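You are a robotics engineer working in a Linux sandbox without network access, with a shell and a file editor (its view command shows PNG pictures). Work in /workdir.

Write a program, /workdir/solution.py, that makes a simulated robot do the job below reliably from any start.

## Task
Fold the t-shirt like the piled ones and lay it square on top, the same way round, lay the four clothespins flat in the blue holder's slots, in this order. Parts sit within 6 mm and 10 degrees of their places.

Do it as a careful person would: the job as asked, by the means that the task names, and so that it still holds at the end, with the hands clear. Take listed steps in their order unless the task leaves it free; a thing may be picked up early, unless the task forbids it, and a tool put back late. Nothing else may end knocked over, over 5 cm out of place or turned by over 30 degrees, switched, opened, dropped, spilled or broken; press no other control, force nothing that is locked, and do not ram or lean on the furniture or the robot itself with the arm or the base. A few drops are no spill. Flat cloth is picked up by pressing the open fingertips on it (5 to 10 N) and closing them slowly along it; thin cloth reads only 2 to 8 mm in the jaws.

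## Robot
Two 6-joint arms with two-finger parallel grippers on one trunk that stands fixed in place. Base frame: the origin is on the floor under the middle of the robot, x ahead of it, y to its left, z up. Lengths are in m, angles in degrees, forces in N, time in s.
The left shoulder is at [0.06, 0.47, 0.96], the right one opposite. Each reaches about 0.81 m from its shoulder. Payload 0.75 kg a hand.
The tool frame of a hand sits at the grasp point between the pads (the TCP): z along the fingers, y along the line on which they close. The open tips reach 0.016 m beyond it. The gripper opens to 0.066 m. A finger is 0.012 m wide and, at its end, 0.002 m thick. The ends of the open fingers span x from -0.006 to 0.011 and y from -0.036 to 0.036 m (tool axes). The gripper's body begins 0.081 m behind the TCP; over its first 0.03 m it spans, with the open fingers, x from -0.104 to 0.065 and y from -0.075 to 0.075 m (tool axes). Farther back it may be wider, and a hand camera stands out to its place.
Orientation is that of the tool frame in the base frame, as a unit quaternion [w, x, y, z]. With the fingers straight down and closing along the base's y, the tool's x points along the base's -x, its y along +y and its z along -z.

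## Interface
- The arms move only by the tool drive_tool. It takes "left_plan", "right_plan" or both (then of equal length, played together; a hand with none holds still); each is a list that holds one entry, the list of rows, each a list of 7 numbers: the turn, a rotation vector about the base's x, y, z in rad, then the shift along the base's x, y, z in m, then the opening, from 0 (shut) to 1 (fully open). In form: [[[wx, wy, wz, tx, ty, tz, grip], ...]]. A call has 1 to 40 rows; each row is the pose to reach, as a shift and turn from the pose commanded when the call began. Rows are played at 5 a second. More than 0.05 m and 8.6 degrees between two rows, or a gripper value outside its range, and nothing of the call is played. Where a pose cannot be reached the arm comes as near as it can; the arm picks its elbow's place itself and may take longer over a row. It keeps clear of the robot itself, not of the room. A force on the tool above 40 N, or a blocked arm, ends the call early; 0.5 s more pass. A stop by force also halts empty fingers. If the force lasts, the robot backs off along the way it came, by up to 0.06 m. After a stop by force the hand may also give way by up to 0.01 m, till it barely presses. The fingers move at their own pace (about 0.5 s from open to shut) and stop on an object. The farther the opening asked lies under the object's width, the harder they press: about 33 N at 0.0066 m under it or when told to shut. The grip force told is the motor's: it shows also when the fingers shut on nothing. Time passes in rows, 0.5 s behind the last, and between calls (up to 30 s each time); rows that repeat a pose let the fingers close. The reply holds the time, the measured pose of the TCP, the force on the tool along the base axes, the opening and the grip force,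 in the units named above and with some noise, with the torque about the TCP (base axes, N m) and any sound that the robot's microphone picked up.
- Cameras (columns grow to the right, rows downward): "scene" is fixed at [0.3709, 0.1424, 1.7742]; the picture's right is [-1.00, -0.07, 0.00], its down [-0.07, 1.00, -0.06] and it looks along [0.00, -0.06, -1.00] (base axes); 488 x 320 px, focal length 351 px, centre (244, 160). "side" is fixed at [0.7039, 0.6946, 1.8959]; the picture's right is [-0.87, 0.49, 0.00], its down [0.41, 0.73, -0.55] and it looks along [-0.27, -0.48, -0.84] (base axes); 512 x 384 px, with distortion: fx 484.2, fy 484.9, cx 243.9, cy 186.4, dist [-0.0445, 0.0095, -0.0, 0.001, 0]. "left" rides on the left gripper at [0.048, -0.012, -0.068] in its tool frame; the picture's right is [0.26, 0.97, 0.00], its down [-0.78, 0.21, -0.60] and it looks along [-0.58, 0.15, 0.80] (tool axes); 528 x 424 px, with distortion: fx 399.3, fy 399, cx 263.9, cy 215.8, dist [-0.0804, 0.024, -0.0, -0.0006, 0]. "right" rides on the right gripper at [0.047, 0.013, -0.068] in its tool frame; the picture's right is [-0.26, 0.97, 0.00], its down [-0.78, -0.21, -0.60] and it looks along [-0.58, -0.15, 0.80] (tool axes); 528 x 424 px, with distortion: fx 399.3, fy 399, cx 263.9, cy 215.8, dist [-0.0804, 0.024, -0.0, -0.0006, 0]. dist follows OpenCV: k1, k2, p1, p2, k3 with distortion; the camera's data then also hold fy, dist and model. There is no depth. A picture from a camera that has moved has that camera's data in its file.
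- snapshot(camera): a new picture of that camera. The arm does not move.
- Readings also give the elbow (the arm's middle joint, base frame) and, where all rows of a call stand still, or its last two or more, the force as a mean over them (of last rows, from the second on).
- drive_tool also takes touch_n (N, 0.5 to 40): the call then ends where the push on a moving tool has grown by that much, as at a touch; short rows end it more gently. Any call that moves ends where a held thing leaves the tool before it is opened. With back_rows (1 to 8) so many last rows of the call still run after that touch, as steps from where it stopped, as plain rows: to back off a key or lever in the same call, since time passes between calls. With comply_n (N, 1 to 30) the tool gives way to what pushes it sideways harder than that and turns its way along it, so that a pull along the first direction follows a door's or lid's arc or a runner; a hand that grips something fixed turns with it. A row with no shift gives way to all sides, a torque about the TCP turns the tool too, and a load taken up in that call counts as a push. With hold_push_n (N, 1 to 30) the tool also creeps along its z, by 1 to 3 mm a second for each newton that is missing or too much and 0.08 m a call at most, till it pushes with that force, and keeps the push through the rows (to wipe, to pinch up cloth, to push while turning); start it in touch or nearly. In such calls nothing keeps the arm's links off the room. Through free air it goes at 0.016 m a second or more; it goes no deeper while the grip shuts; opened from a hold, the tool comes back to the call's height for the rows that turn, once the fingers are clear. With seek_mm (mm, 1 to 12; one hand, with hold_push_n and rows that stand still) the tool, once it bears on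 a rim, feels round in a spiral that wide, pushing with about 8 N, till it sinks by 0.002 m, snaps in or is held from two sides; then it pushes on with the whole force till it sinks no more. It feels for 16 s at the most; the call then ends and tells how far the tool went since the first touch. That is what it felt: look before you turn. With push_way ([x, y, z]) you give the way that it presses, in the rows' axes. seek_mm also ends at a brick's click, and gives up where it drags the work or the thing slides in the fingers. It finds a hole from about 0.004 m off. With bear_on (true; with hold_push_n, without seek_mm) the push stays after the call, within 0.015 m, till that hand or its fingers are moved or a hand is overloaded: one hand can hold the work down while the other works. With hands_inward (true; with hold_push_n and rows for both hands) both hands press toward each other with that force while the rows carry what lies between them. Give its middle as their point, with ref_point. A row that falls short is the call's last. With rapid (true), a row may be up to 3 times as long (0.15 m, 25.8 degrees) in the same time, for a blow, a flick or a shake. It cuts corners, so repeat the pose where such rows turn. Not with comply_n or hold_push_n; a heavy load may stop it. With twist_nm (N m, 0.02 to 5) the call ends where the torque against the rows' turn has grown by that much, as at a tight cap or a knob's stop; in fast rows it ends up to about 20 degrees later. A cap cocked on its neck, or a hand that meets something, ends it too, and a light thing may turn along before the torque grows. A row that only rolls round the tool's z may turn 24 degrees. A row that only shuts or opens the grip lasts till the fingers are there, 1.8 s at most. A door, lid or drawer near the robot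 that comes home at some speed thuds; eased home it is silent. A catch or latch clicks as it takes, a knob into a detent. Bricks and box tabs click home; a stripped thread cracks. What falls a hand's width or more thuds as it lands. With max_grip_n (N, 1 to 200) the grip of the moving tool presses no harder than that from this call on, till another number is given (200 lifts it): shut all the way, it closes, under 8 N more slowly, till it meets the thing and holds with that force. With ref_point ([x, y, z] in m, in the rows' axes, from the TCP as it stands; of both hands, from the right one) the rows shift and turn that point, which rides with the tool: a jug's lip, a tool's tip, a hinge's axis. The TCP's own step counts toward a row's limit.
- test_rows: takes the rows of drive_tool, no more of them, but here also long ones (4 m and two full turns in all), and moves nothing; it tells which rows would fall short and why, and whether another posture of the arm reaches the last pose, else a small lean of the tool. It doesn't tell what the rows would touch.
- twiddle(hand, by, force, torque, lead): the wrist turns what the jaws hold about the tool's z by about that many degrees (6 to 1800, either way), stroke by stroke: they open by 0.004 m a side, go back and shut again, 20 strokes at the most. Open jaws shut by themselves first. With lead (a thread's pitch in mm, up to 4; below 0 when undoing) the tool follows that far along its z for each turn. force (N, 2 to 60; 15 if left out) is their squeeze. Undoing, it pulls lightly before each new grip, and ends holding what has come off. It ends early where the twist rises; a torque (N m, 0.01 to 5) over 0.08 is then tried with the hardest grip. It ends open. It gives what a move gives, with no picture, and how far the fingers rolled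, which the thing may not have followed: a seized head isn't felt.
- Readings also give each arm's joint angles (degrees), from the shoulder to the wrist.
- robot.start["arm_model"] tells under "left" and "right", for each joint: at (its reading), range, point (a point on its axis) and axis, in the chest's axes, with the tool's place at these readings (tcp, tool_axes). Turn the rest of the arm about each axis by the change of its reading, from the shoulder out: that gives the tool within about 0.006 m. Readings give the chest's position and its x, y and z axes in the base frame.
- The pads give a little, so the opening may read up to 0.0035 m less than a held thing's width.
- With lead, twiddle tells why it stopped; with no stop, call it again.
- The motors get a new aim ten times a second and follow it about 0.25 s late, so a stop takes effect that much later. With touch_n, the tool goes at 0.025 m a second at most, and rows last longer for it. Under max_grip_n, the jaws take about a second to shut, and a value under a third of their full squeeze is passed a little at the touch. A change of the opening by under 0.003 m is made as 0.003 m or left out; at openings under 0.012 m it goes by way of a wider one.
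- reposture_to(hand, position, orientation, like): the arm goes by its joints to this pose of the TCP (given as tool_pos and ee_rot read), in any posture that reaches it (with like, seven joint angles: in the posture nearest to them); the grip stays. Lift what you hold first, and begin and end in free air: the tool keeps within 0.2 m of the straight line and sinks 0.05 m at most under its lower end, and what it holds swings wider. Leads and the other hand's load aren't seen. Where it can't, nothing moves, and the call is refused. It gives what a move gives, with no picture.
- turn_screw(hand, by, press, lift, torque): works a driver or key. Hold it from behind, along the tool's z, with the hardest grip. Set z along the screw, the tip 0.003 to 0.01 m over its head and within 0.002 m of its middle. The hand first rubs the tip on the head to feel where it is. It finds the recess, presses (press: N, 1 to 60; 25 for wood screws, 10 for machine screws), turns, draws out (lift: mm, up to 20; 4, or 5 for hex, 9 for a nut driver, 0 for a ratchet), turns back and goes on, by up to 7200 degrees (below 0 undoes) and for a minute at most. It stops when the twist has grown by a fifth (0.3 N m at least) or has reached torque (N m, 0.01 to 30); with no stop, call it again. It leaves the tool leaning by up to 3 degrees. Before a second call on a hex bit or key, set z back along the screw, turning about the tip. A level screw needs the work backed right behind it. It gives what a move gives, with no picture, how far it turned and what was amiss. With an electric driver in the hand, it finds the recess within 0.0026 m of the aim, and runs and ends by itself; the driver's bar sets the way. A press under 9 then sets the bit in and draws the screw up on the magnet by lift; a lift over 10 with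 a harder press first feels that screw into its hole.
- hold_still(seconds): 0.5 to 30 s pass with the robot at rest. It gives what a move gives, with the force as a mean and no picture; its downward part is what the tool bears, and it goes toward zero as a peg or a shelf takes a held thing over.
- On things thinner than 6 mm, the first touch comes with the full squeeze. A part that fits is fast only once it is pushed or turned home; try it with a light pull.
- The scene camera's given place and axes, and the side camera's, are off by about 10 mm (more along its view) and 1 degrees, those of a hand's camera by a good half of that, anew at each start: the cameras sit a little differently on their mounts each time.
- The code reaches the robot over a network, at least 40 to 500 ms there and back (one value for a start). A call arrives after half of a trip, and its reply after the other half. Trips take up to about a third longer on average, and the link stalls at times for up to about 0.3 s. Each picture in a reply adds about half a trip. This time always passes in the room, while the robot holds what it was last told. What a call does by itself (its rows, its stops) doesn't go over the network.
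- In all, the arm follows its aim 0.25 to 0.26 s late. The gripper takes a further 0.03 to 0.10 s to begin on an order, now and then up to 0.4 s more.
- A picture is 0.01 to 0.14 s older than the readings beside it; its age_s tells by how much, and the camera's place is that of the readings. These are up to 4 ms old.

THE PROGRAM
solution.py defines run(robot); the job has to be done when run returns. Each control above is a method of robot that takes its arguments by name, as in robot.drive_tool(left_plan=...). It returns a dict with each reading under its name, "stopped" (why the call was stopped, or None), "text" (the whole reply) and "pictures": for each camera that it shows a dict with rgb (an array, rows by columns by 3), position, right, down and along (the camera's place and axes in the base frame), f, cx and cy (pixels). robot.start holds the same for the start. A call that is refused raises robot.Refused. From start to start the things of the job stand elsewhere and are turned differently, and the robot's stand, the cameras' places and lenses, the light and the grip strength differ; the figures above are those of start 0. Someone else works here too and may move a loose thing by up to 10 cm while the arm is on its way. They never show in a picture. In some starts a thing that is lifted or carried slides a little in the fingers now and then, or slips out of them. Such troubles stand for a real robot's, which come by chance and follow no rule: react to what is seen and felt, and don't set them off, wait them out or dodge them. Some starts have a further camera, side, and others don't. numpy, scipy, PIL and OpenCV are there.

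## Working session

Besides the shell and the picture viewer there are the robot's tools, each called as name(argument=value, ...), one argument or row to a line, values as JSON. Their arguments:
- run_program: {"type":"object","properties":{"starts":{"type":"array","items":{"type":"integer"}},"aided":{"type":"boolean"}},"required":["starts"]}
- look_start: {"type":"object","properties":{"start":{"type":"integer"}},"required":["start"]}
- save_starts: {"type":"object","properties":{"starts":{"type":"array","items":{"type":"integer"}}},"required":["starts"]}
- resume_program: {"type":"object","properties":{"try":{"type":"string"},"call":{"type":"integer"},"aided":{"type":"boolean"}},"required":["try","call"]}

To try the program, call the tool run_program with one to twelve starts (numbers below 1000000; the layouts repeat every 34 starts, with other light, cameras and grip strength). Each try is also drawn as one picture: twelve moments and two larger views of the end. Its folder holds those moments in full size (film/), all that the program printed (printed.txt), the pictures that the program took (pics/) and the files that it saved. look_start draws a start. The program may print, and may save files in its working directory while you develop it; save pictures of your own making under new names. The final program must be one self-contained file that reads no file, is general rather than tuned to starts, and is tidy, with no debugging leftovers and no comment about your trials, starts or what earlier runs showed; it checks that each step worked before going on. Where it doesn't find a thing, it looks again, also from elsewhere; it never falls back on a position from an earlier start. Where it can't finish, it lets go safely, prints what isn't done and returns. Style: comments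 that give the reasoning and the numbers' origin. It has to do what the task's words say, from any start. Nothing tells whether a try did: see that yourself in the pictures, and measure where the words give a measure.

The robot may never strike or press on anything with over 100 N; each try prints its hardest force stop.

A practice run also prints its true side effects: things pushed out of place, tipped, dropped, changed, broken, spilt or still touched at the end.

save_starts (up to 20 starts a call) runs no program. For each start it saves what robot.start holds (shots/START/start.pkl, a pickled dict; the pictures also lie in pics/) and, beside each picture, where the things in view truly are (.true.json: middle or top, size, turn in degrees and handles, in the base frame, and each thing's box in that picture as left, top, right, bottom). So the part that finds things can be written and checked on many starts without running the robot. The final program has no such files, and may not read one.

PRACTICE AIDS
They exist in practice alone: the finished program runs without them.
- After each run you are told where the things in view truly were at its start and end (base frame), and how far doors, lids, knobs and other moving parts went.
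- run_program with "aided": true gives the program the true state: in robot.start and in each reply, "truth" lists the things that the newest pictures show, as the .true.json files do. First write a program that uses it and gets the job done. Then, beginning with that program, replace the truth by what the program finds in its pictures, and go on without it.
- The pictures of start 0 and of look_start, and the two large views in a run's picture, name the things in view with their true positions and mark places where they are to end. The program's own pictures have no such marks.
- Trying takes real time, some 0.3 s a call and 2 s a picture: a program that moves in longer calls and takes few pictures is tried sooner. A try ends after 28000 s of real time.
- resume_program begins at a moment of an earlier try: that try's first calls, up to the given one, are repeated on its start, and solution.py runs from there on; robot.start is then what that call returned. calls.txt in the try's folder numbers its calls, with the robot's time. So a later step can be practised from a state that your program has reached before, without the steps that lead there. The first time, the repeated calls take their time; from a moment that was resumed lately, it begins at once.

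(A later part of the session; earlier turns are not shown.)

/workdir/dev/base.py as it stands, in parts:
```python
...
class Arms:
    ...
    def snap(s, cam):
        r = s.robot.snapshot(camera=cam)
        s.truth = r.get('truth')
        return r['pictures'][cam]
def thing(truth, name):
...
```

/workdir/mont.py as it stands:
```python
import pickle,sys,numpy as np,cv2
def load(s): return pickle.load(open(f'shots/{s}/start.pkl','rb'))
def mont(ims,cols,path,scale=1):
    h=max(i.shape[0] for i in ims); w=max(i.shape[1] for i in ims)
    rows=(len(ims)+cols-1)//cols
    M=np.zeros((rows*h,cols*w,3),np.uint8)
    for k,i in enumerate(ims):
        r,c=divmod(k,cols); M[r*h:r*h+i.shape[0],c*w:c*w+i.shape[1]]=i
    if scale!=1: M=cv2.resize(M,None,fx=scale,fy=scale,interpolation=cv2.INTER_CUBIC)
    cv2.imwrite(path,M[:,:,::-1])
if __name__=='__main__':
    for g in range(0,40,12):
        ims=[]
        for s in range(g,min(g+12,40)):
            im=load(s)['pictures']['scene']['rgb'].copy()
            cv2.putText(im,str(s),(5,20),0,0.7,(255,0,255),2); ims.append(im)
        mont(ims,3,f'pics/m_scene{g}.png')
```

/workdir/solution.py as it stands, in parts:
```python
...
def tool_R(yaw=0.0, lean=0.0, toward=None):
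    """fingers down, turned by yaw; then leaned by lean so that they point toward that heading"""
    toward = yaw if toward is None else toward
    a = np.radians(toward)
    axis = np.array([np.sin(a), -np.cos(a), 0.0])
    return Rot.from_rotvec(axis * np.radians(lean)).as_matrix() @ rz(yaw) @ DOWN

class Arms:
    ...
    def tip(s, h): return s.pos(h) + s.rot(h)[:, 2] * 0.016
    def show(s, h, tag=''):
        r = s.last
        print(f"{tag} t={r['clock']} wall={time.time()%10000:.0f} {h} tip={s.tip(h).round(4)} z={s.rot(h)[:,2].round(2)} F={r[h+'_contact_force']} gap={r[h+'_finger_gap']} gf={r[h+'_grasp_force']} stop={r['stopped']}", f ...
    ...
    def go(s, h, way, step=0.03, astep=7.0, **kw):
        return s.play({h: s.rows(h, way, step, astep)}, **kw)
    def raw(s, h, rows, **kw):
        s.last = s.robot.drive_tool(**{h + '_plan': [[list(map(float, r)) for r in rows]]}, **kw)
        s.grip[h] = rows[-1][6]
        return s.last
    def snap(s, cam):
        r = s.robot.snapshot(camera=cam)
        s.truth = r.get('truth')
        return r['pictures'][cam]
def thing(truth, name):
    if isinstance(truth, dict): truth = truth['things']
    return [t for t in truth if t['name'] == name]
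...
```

```bash
cd /workdir; ls runs/004_start2 runs/004_start2/*/; cut -c1-260 runs/004_start2/printed.txt | grep -v -e elbow -e chest -e ^right; cat runs/004_start2/calls.txt | cut -c1-200
```

```text
runs/004_start2:
calls.txt
film
film.png
pics
printed.txt
solution.py

runs/004_start2/film/:
00_0s.png
01_7s.png
02_7s.png
03_16s.png
04_16s.png
05_19s.png
06_19s.png
07_26s.png
08_26s.png
09_27s.png
10_27s.png
11_27s.png

runs/004_start2/pics/:
000_left.json
000_left.png
000_right.json
000_right.png
000_scene.json
000_scene.png
000_side.json
000_side.png
005_left.json
005_left.png
008_left.json
008_left.png
009_side.json
009_side.png
011_left.json
011_left.png
012_side.json
012_side.png
013_scene.json
013_scene.png
015_side.json
015_side.png
017_side.json
017_side.png
020_left.json
020_left.png
021_side.json
021_side.png
022_scene.json
022_scene.png
[{'name': 'orange t-shirt', 'centre': [0.568, 0.251, 0.742], 'corners': [[0.337, 0.417, 0.742], [0.337, 0.084, 0.742], [0.683, -0.002, 0.743], [0.683, 0.503, 0.743]], 'top_z': 0.748, 'own_corners': [[0.337, 0.084, 0.742], [0.337, 0.417, 0.742], [0.683, 0.503, 
start t=0.0 wall=5000 left tip=[0.2702 0.105  1.0556] z=[-0.01  0.02 -1.  ] F=[-0.3, 0.1, 0.6] gap=0.0659 gf=0.1 stop=None
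above t=3.5 wall=5003 left tip=[0.3746 0.3854 0.8065] z=[ 0.   -0.01 -1.  ] F=[1.6, -0.6, 0.9] gap=0.0659 gf=0.0 stop=None
clock: 3.5
left_tool_pos: [0.3745, 0.3856, 0.8225]
left_ee_rot: [0.002, 0.0, 1.0, -0.007]
left_contact_force: [1.6, -0.6, 0.9]
left_torque: [0.05, 0.02, 0.02]
left_finger_gap: 0.0659
left_grasp_force: 0.0
left_joint angles: [14.6, 11.8, 0.0, 125.1, 1.0, 42.7, 13.8]
left joints allow a turn about the tool's z of: [180.0, -160.0]
above2 t=4.6 wall=5004 left tip=[0.3768 0.3887 0.7692] z=[ 0.   -0.01 -1.  ] F=[0.5, -0.5, 1.3] gap=0.0659 gf=0.0 stop=None
touch t=7.0 wall=5009 left tip=[0.3757 0.3895 0.7401] z=[-0.01 -0.   -1.  ] F=[0.7, 0.9, 2.0] gap=0.0659 gf=0.0 stop=stopped in row 8 (left hand): the force on the tool changed by as much as was asked; the commanded pose now lies on the row's line, as far alon
clock: 7.0
left_tool_pos: [0.3758, 0.3896, 0.7561]
left_ee_rot: [-0.003, 0.001, 1.0, -0.002]
left_contact_force: [0.7, 0.9, 2.0]
left_torque: [-0.08, -0.05, -0.01]
left_finger_gap: 0.0659
left_grasp_force: 0.0
left_joint angles: [14.1, 23.0, 0.0, 125.9, 0.5, 31.3, 13.5]
left joints allow a turn about the tool's z of: [190.0, -160.0]
stopped in row 8 (left hand): the force on the tool changed by as much as was asked; the commanded pose now lies on the row's line, as far along as the tool got
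pinch t=16.4 wall=5051 left tip=[0.3775 0.3871 0.7405] z=[ 0.   -0.01 -1.  ] F=[-0.5, -1.6, 8.3] gap=0.0047 gf=5.6 stop=None
clock: 16.4
left_tool_pos: [0.3774, 0.3872, 0.7565]
left_ee_rot: [0.002, 0.003, 1.0, -0.003]
left_contact_force: [-0.5, -1.6, 8.3]
left_mean force: [-0.78, -0.69, 8.98]
left_torque: [-0.06, 0.12, 0.0]
left_finger_gap: 0.0047
left_grasp_force: 5.6
left_joint angles: [14.5, 23.0, 0.0, 125.8, 0.4, 31.0, 13.8]
left joints allow a turn about the tool's z of: [190.0, -160.0]
lift t=18.5 wall=5061 left tip=[0.37   0.3893 0.8103] z=[-0.03  0.   -1.  ] F=[-0.8, -0.7, -2.6] gap=0.0039 gf=3.2 stop=None
[{'name': 'orange t-shirt', 'centre': [0.542, 0.274, 0.75], 'corners': [[0.298, 0.131, 0.742], [0.628, 0.011, 0.743], [0.713, 0.43, 0.741], [0.344, 0.407, 0.815]], 'top_z': 0.836, 'own_corners': [[0.298, 0.131, 0.742], [0.344, 0.407, 0.815], [0.662, 0.518, 0.7
over t=21.2 wall=5074 left tip=[0.3738 0.2939 0.8153] z=[-0.01  0.   -1.  ] F=[-2.9, 2.3, 0.4] gap=0.0039 gf=3.2 stop=None
down t=23.2 wall=5083 left tip=[0.3748 0.2701 0.7583] z=[-0.01  0.01 -1.  ] F=[-2.3, 2.2, 2.8] gap=0.0039 gf=3.6 stop=None
up t=26.2 wall=5091 left tip=[0.3748 0.2661 0.8877] z=[-0.02  0.02 -1.  ] F=[-0.7, -0.3, -2.7] gap=0.0331 gf=0.1 stop=None
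[{'name': 'orange t-shirt', 'centre': [0.538, 0.257, 0.745], 'corners': [[0.299, 0.129, 0.742], [0.628, 0.011, 0.743], [0.76, 0.319, 0.742], [0.601, 0.49, 0.743]], 'top_z': 0.773, 'own_corners': [[0.299, 0.129, 0.742], [0.335, 0.285, 0.751], [0.613, 0.487, 0.7
1 3.5 s drive_tool
2 4.6 s drive_tool
3 7.0 s drive_tool
4 7.2 s snapshot
5 16.4 s drive_tool
6 16.6 s snapshot
7 16.9 s snapshot
8 18.5 s drive_tool
9 18.7 s snapshot
10 19.0 s snapshot
11 19.4 s snapshot
12 21.2 s drive_tool
13 21.4 s snapshot
14 23.2 s drive_tool
15 23.4 s snapshot
16 26.2 s drive_tool
17 26.4 s snapshot
18 26.8 s snapshot
19 27.1 s snapshot
```

View /workdir/runs/004_start2/film.png

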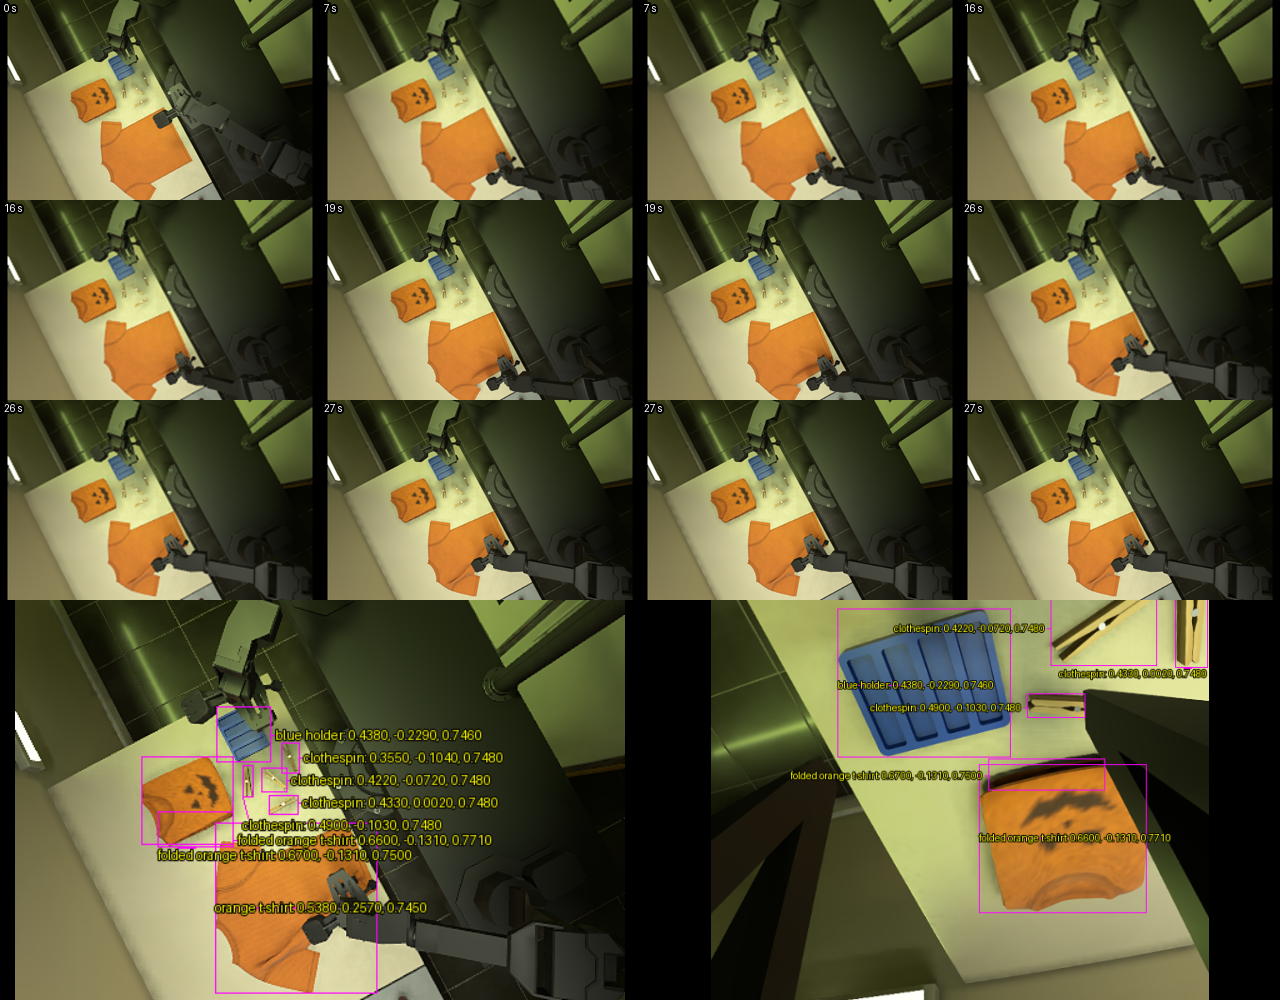

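```bash
cd /workdir; cat > m.py <<'E'
#!/usr/bin/env python3
"""m.py out cols scale files..."""
import sys,cv2,numpy as np,os
out,cols,scale=sys.argv[1],int(sys.argv[2]),float(sys.argv[3])
ims=[]
for f in sys.argv[4:]:
    im=cv2.imread(f)
    if scale!=1: im=cv2.resize(im,None,fx=scale,fy=scale,interpolation=cv2.INTER_AREA if scale<1 else cv2.INTER_CUBIC)
    cv2.putText(im,os.path.basename(f)[:-4],(3,14),0,0.5,(255,0,255),1); ims.append(im)
h=max(i.shape[0] for i in ims); w=max(i.shape[1] for i in ims); rows=(len(ims)+cols-1)//cols
M=np.zeros((rows*h,cols*w,3),np.uint8)
for k,i in enumerate(ims):
    r,c=divmod(k,cols); M[r*h:r*h+i.shape[0],c*w:c*w+i.shape[1]]=i
cv2.imwrite(out,M)
E
chmod +x m.py; cd runs/004_start2/pics; ../../../m.py /workdir/pics/a.png 3 1 005_left.png 008_left.png 011_left.png 009_side.png 012_side.png 015_side.png 017_side.png 021_side.png 020_left.png
```

```text
(no output)
```

View /workdir/pics/a.png

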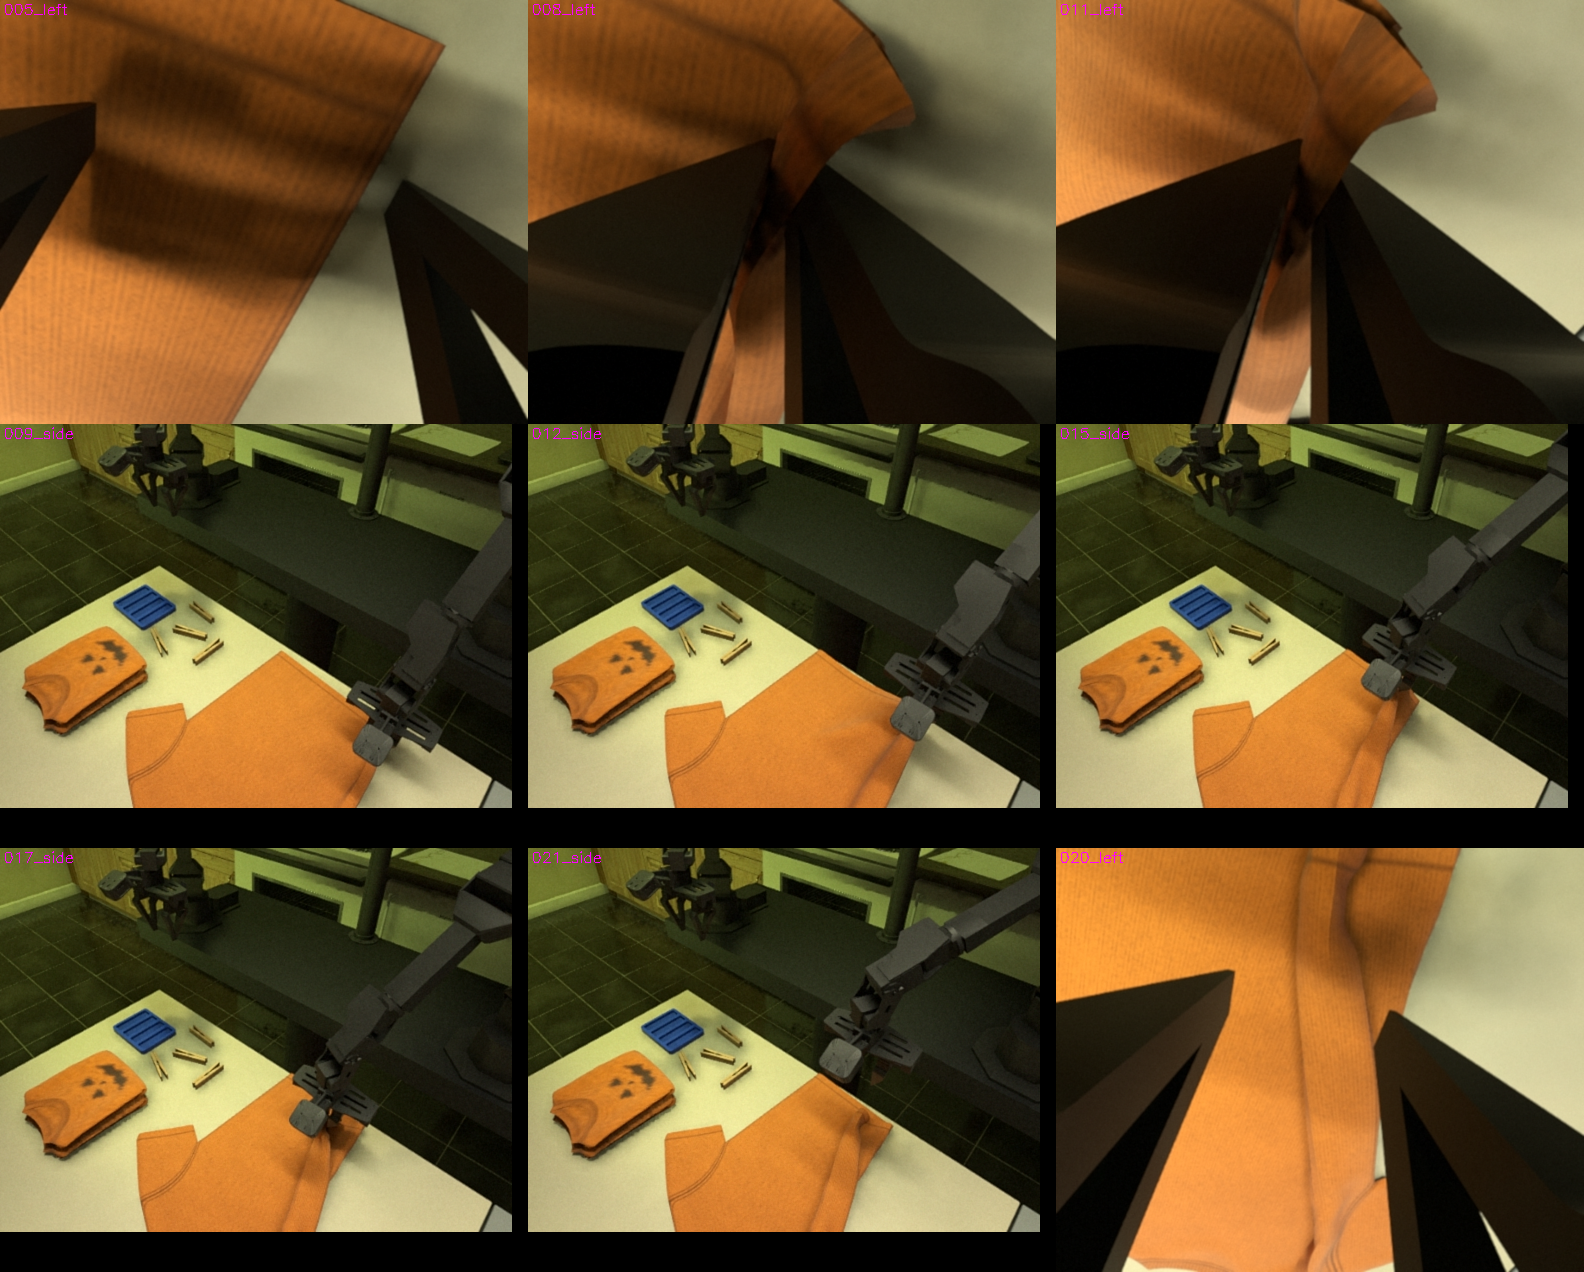

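```bash
cd /workdir; which gcc cc g++ clang tcc; python3 -c "import numba" ; python3 -c "import mujoco"; python3 -c "import matplotlib"; python3 -c "import cv2,scipy,numpy;print(cv2.__version__,scipy.__version__,numpy.__version__)"; cat > dev/cam.py <<'E'
def project(pic, P):
    P = np.asarray(P, float) - pic['position']
    z = P @ pic['along']; x = P @ pic['right'] / z; y = P @ pic['down'] / z
    if 'dist' in pic:
        k1, k2, p1, p2, k3 = pic['dist']; r2 = np.minimum(x * x + y * y, 1.5)
        g = 1 + k1 * r2 + k2 * r2 ** 2 + k3 * r2 ** 3
        x, y = x * g + 2 * p1 * x * y + p2 * (r2 + 2 * x * x), y * g + p1 * (r2 + 2 * y * y) + 2 * p2 * x * y
    uv = np.stack([pic['cx'] + pic['f'] * x, pic['cy'] + pic.get('fy', pic['f']) * y], -1)
    uv[z < 0.01] = -1e4
    return uv
def ortho(pic, z=0.742, x=(0.15, 0.95), y=(-0.45, 0.8), res=0.001):
    xs = np.arange(x[1], x[0], -res); ys = np.arange(y[1], y[0], -res)
    Y, X = np.meshgrid(ys, xs)
    uv = project(pic, np.stack([X, Y, np.full_like(X, z)], -1)).astype(np.float32)
    return cv2.remap(pic['rgb'], uv[..., 0], uv[..., 1], cv2.INTER_CUBIC)
E
cat > /tmp/t.py <<'E'
exec(open('dev/base.py').read()); exec(open('dev/cam.py').read())
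from mont import *
ims=[]
for s,c in [(3,'scene'),(4,'side'),(7,'side'),(28,'scene')]:
    im=ortho(load(s)['pictures'][c],res=0.0016)
    for x in np.arange(0.2,0.95,0.1): cv2.line(im,(0,int((0.95-x)/0.0016)),(15,int((0.95-x)/0.0016)),(255,0,255)); cv2.putText(im,'%.1f'%x,(15,int((0.95-x)/0.0016)+4),0,0.4,(255,0,255))
    for y in np.arange(-0.4,0.8,0.1): cv2.line(im,(int((0.8-y)/0.0016),0),(int((0.8-y)/0.0016),15),(255,0,255)); cv2.putText(im,'%.1f'%y,(int((0.8-y)/0.0016)-10,28),0,0.4,(255,0,255))
    for sy in (0.47,-0.47):
        for r in (0.59,0.72): cv2.circle(im,(int((0.8-sy)/0.0016),int((0.95-0.06)/0.0016)),int(r/0.0016),(0,0,255) if sy>0 else (255,0,0))
    ims.append(im)
mont(ims,2,'pics/a.png')
E
PYTHONPATH=. python3 /tmp/t.py
```

```text
4.12.0 1.16.1 2.3.5which: no gcc in (/usr/local/sbin:/usr/local/bin:/usr/sbin:/usr/bin:/sbin:/bin)
which: no cc in (/usr/local/sbin:/usr/local/bin:/usr/sbin:/usr/bin:/sbin:/bin)
which: no g++ in (/usr/local/sbin:/usr/local/bin:/usr/sbin:/usr/bin:/sbin:/bin)
which: no clang in (/usr/local/sbin:/usr/local/bin:/usr/sbin:/usr/bin:/sbin:/bin)
which: no tcc in (/usr/local/sbin:/usr/local/bin:/usr/sbin:/usr/bin:/sbin:/bin)
Traceback (most recent call last):
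  File "<string>", line 1, in <module>
    import numba
ModuleNotFoundError: No module named 'numba'
Traceback (most recent call last):
  File "<string>", line 1, in <module>
    import matplotlib
ModuleNotFoundError: No module named 'matplotlib'
Traceback (most recent call last):
  File "/tmp/t.py", line 1, in <module>
    exec(open('dev/base.py').read()); exec(open('dev/cam.py').read())
    ~~~~^^^^^^^^^^^^^^^^^^^^^^^^^^^^
  File "<string>", line 2, in <module>
ModuleNotFoundError: No module named 'cv2'
```

View /workdir/pics/a.png

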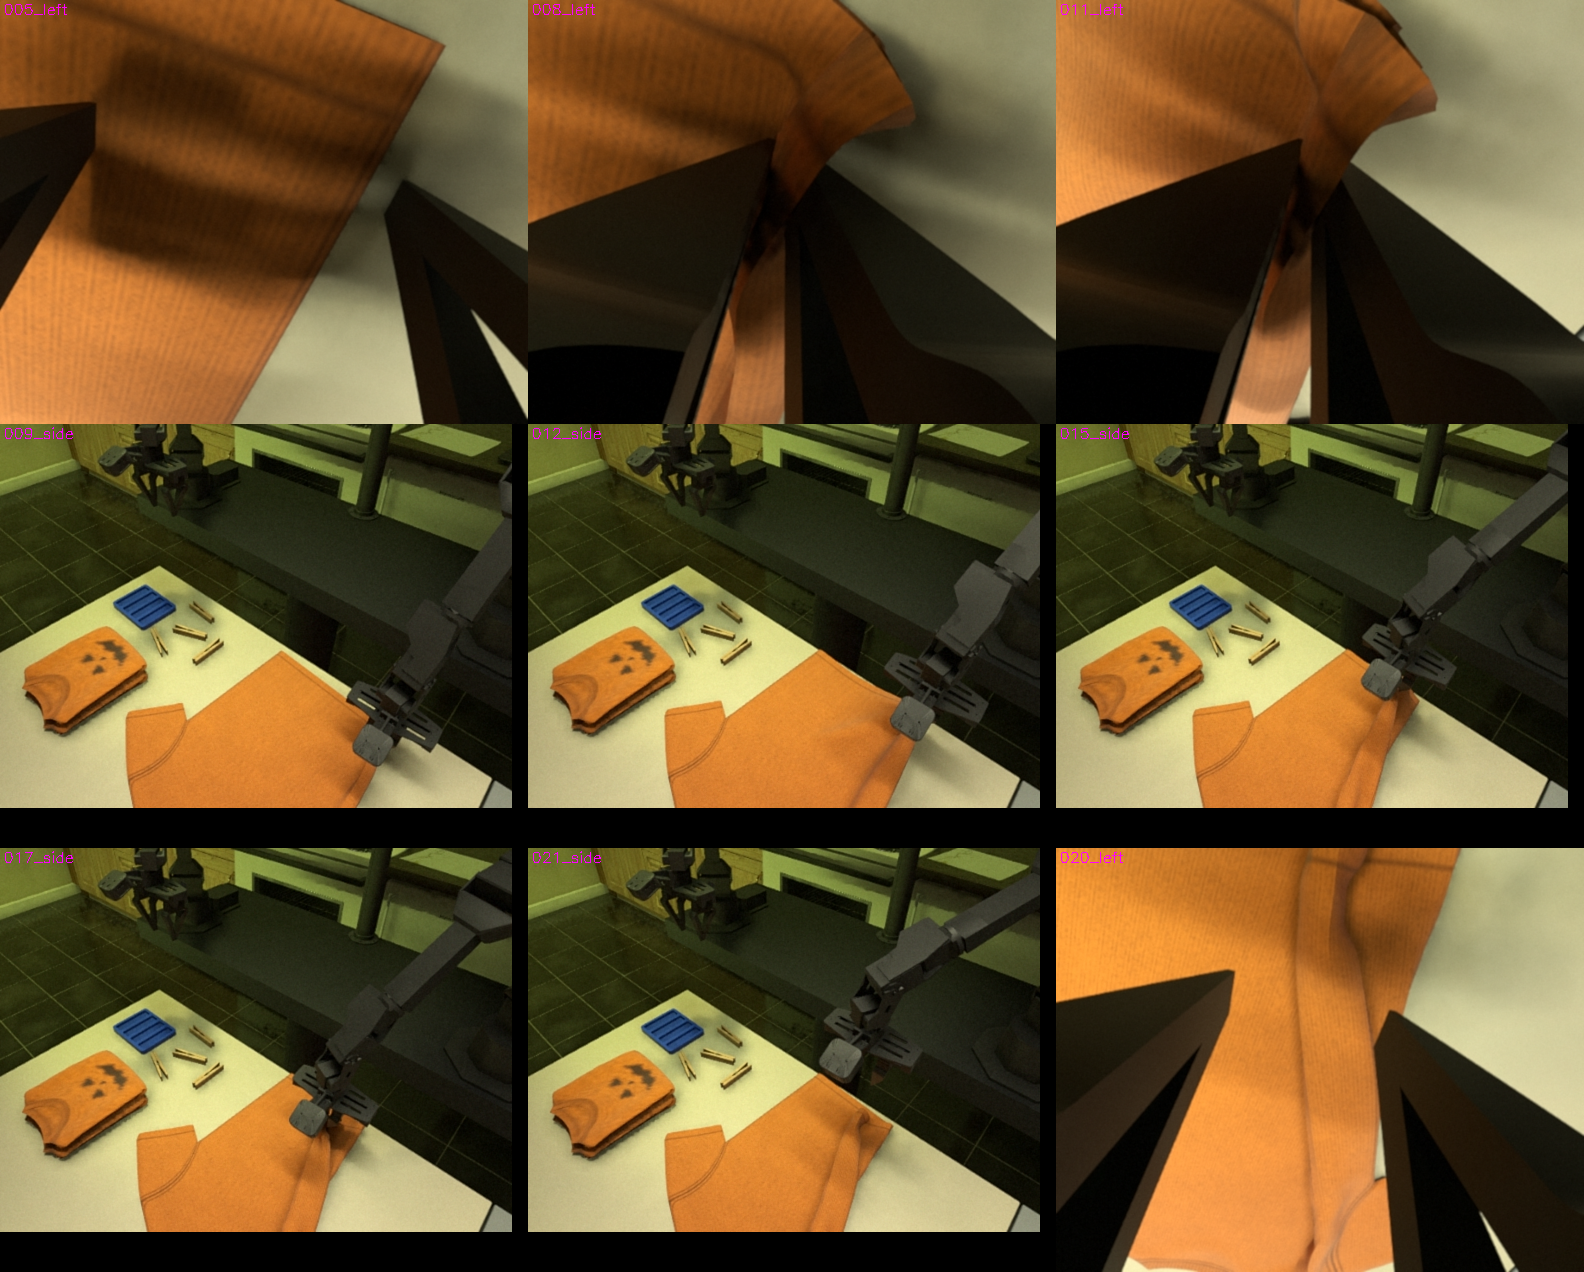

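View /workdir/pics/a.png

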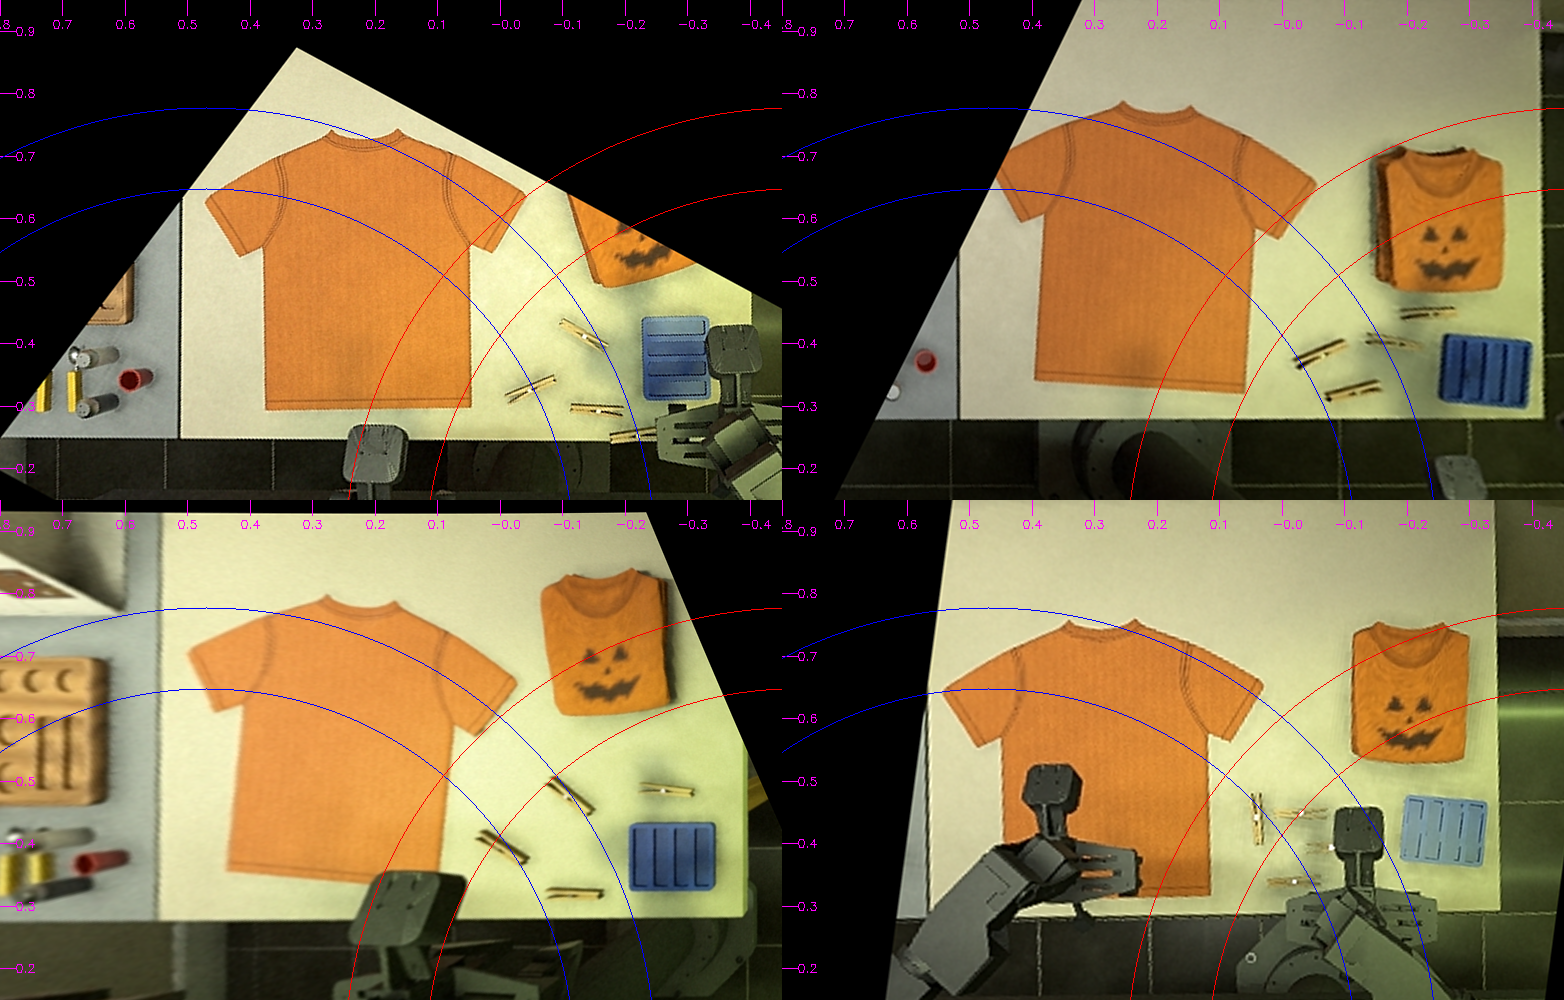

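```bash
cd /workdir; cat > build.py <<'E'
"""build.py part... : joins dev parts into solution.py; START_ID maps practice starts to experiment variants"""
import sys,glob,pickle,os,json
if not os.path.exists('ids.json'): json.dump({},open('ids.json','w'))
ids=json.load(open('ids.json'))
for f in glob.glob('shots/*/start.pkl'):
    s=int(f.split('/')[1])
    if s not in ids.values():
        ids['%.4f_%.4f_%.4f'%tuple(pickle.load(open(f,'rb'))['pictures']['scene']['position'])]=s
json.dump(ids,open('ids.json','w'))
src=''.join(open(f'dev/{p}.py').read()+'\n' for p in sys.argv[1:])
if 'start_id(' in src:
    src+=f"\nIDS={ids}\ndef start_id(robot):\n    return IDS.get('%.4f_%.4f_%.4f'%tuple(robot.start['pictures']['scene']['position']),-1)\n"
compile(src,'solution.py','exec')
open('solution.py','w').write(src)
E
cat > dev/e2.py <<'E'
def shirt_frame(truth):
    sh = thing(truth, 'orange t-shirt')[0]
    oc = np.array(sh['own_corners'])
    o = (oc[0] + oc[1]) / 2; eu = np.array(sh['neck']) - o; eu[2] = 0; eu /= np.linalg.norm(eu)
    ev = np.array([-eu[1], eu[0], 0]); o[2] = 0.74
    return o, eu, ev, np.degrees(np.arctan2(eu[1], eu[0]))
def report(A, o, eu, ev, tag):
    sh = thing(A.truth, 'orange t-shirt')
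    if not sh: print(tag, 'no truth'); return
    sh = sh[0]
    P = np.array(sh['own_corners'] + [sh['neck']]) - o
    print(tag, [(round(1000*p @ eu), round(1000*p @ ev), round(1000*p[2])) for p in P], sh['lies_open'], sh['top_z'], flush=True)
def run(robot):
    A = Arms(robot); h = 'left'
    o, eu, ev, yaw = shirt_frame(robot.start['truth']); ez = np.array([0, 0, 1.0])
    v = {3: 'A', 8: 'B', 12: 'C', 25: 'D'}[start_id(robot)]
    print('variant', v)
    S = lambda u, w, z=0: o + eu * u + ev * w + ez * z
    F = 0.0945
    op = 0.5
    if v == 'A':   # across the side edge, inner finger stays
        u, w = 0.21, 0.1665 - 0.018; R0 = tool_R(yaw); c0 = S(u, w + 0.0165); sweep = -ev * 0.0145; R1 = tool_R(yaw, 30, yaw + 90)
    if v == 'B':   # along the side edge
        u, w = 0.20, 0.1665 - 0.010; R0 = tool_R(yaw + 90); c0 = S(u, w); sweep = 0 * ev; R1 = tool_R(yaw + 90, 30, yaw + 90)
    if v == 'C':   # leaning, lower finger slides under
        u, w = 0.21, 0.1665 - 0.015; R0 = tool_R(yaw, 30, yaw - 90); op = 0.35; c0 = S(u, 0.1665 + 0.005); sweep = -ev * 0.02; R1 = tool_R(yaw, 30, yaw + 90)
    if v == 'D':   # along the cuff
        u, w = 0.29, 0.21; R0 = tool_R(yaw + 90 + 27); c0 = S(u, w); sweep = 0 * ev; R1 = tool_R(yaw + 90 - 27, 30, yaw + 90)
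    A.go(h, [(c0 + ez * 0.05, R0, op)], step=0.045, astep=8); A.show(h, 'above')
    A.go(h, [(c0 + ez * 0.018, R0, op)]); A.show(h, 'above2')
    d = c0 - A.tip(h)
    A.raw(h, [[0,0,0,d[0],d[1],-0.005*k,op] for k in range(1,8)], touch_n=3); A.show(h, 'touch')
    A.snap('left')
    n = 6
    kw = dict(push_way=[0,0,-1]) if v == 'C' else {}
    A.raw(h, [[0,0,0,0,0,0,op]]*3 + [[0,0,0,*(sweep*k/n + eu*0.0002*k),op*(1-k/n)] for k in range(1,n+1)] + [[0,0,0,*(sweep+eu*0.0012),0]]*2, hold_push_n=6, **kw); A.show(h, 'pinch')
    A.snap('left'); A.snap('scene'); report(A, o, eu, ev, 'pinched')
    r = w - F
    def way(a0, a1):
        out = []
        for a in np.arange(a0, a1 + 1, 15):
            f = a / 180
            Rk = Rot.from_rotvec(Rot.from_matrix(R1 @ R0.T).as_rotvec() * f).as_matrix() @ R0
            out.append((S(u, F + r * np.cos(np.radians(a)), 0.75 * r * np.sin(np.radians(a)) + 0.012), Rk))
        return out
    A.go(h, way(15, 90), astep=8.4); A.show(h, 'top')
    A.snap('left'); A.snap('side'); report(A, o, eu, ev, 'top')
    A.go(h, way(105, 180), astep=8.4); A.show(h, 'down')
    A.snap('left'); A.snap('side'); report(A, o, eu, ev, 'down')
    A.raw(h, [[0,0,0,0,0,0,0.4]] + [[0,0,0,*(-ev*0.008*k + ez*0.008*k),0.4] for k in range(1,5)]); A.show(h, 'open')
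    A.snap('left')
    A.go(h, [(S(0.02, 0.05, 0.25), tool_R(0), 1)], step=0.045, astep=8)
    A.snap('left'); A.snap('side'); A.snap('scene'); report(A, o, eu, ev, 'end')
E
python3 build.py base e2
```

```text
(no output)
```

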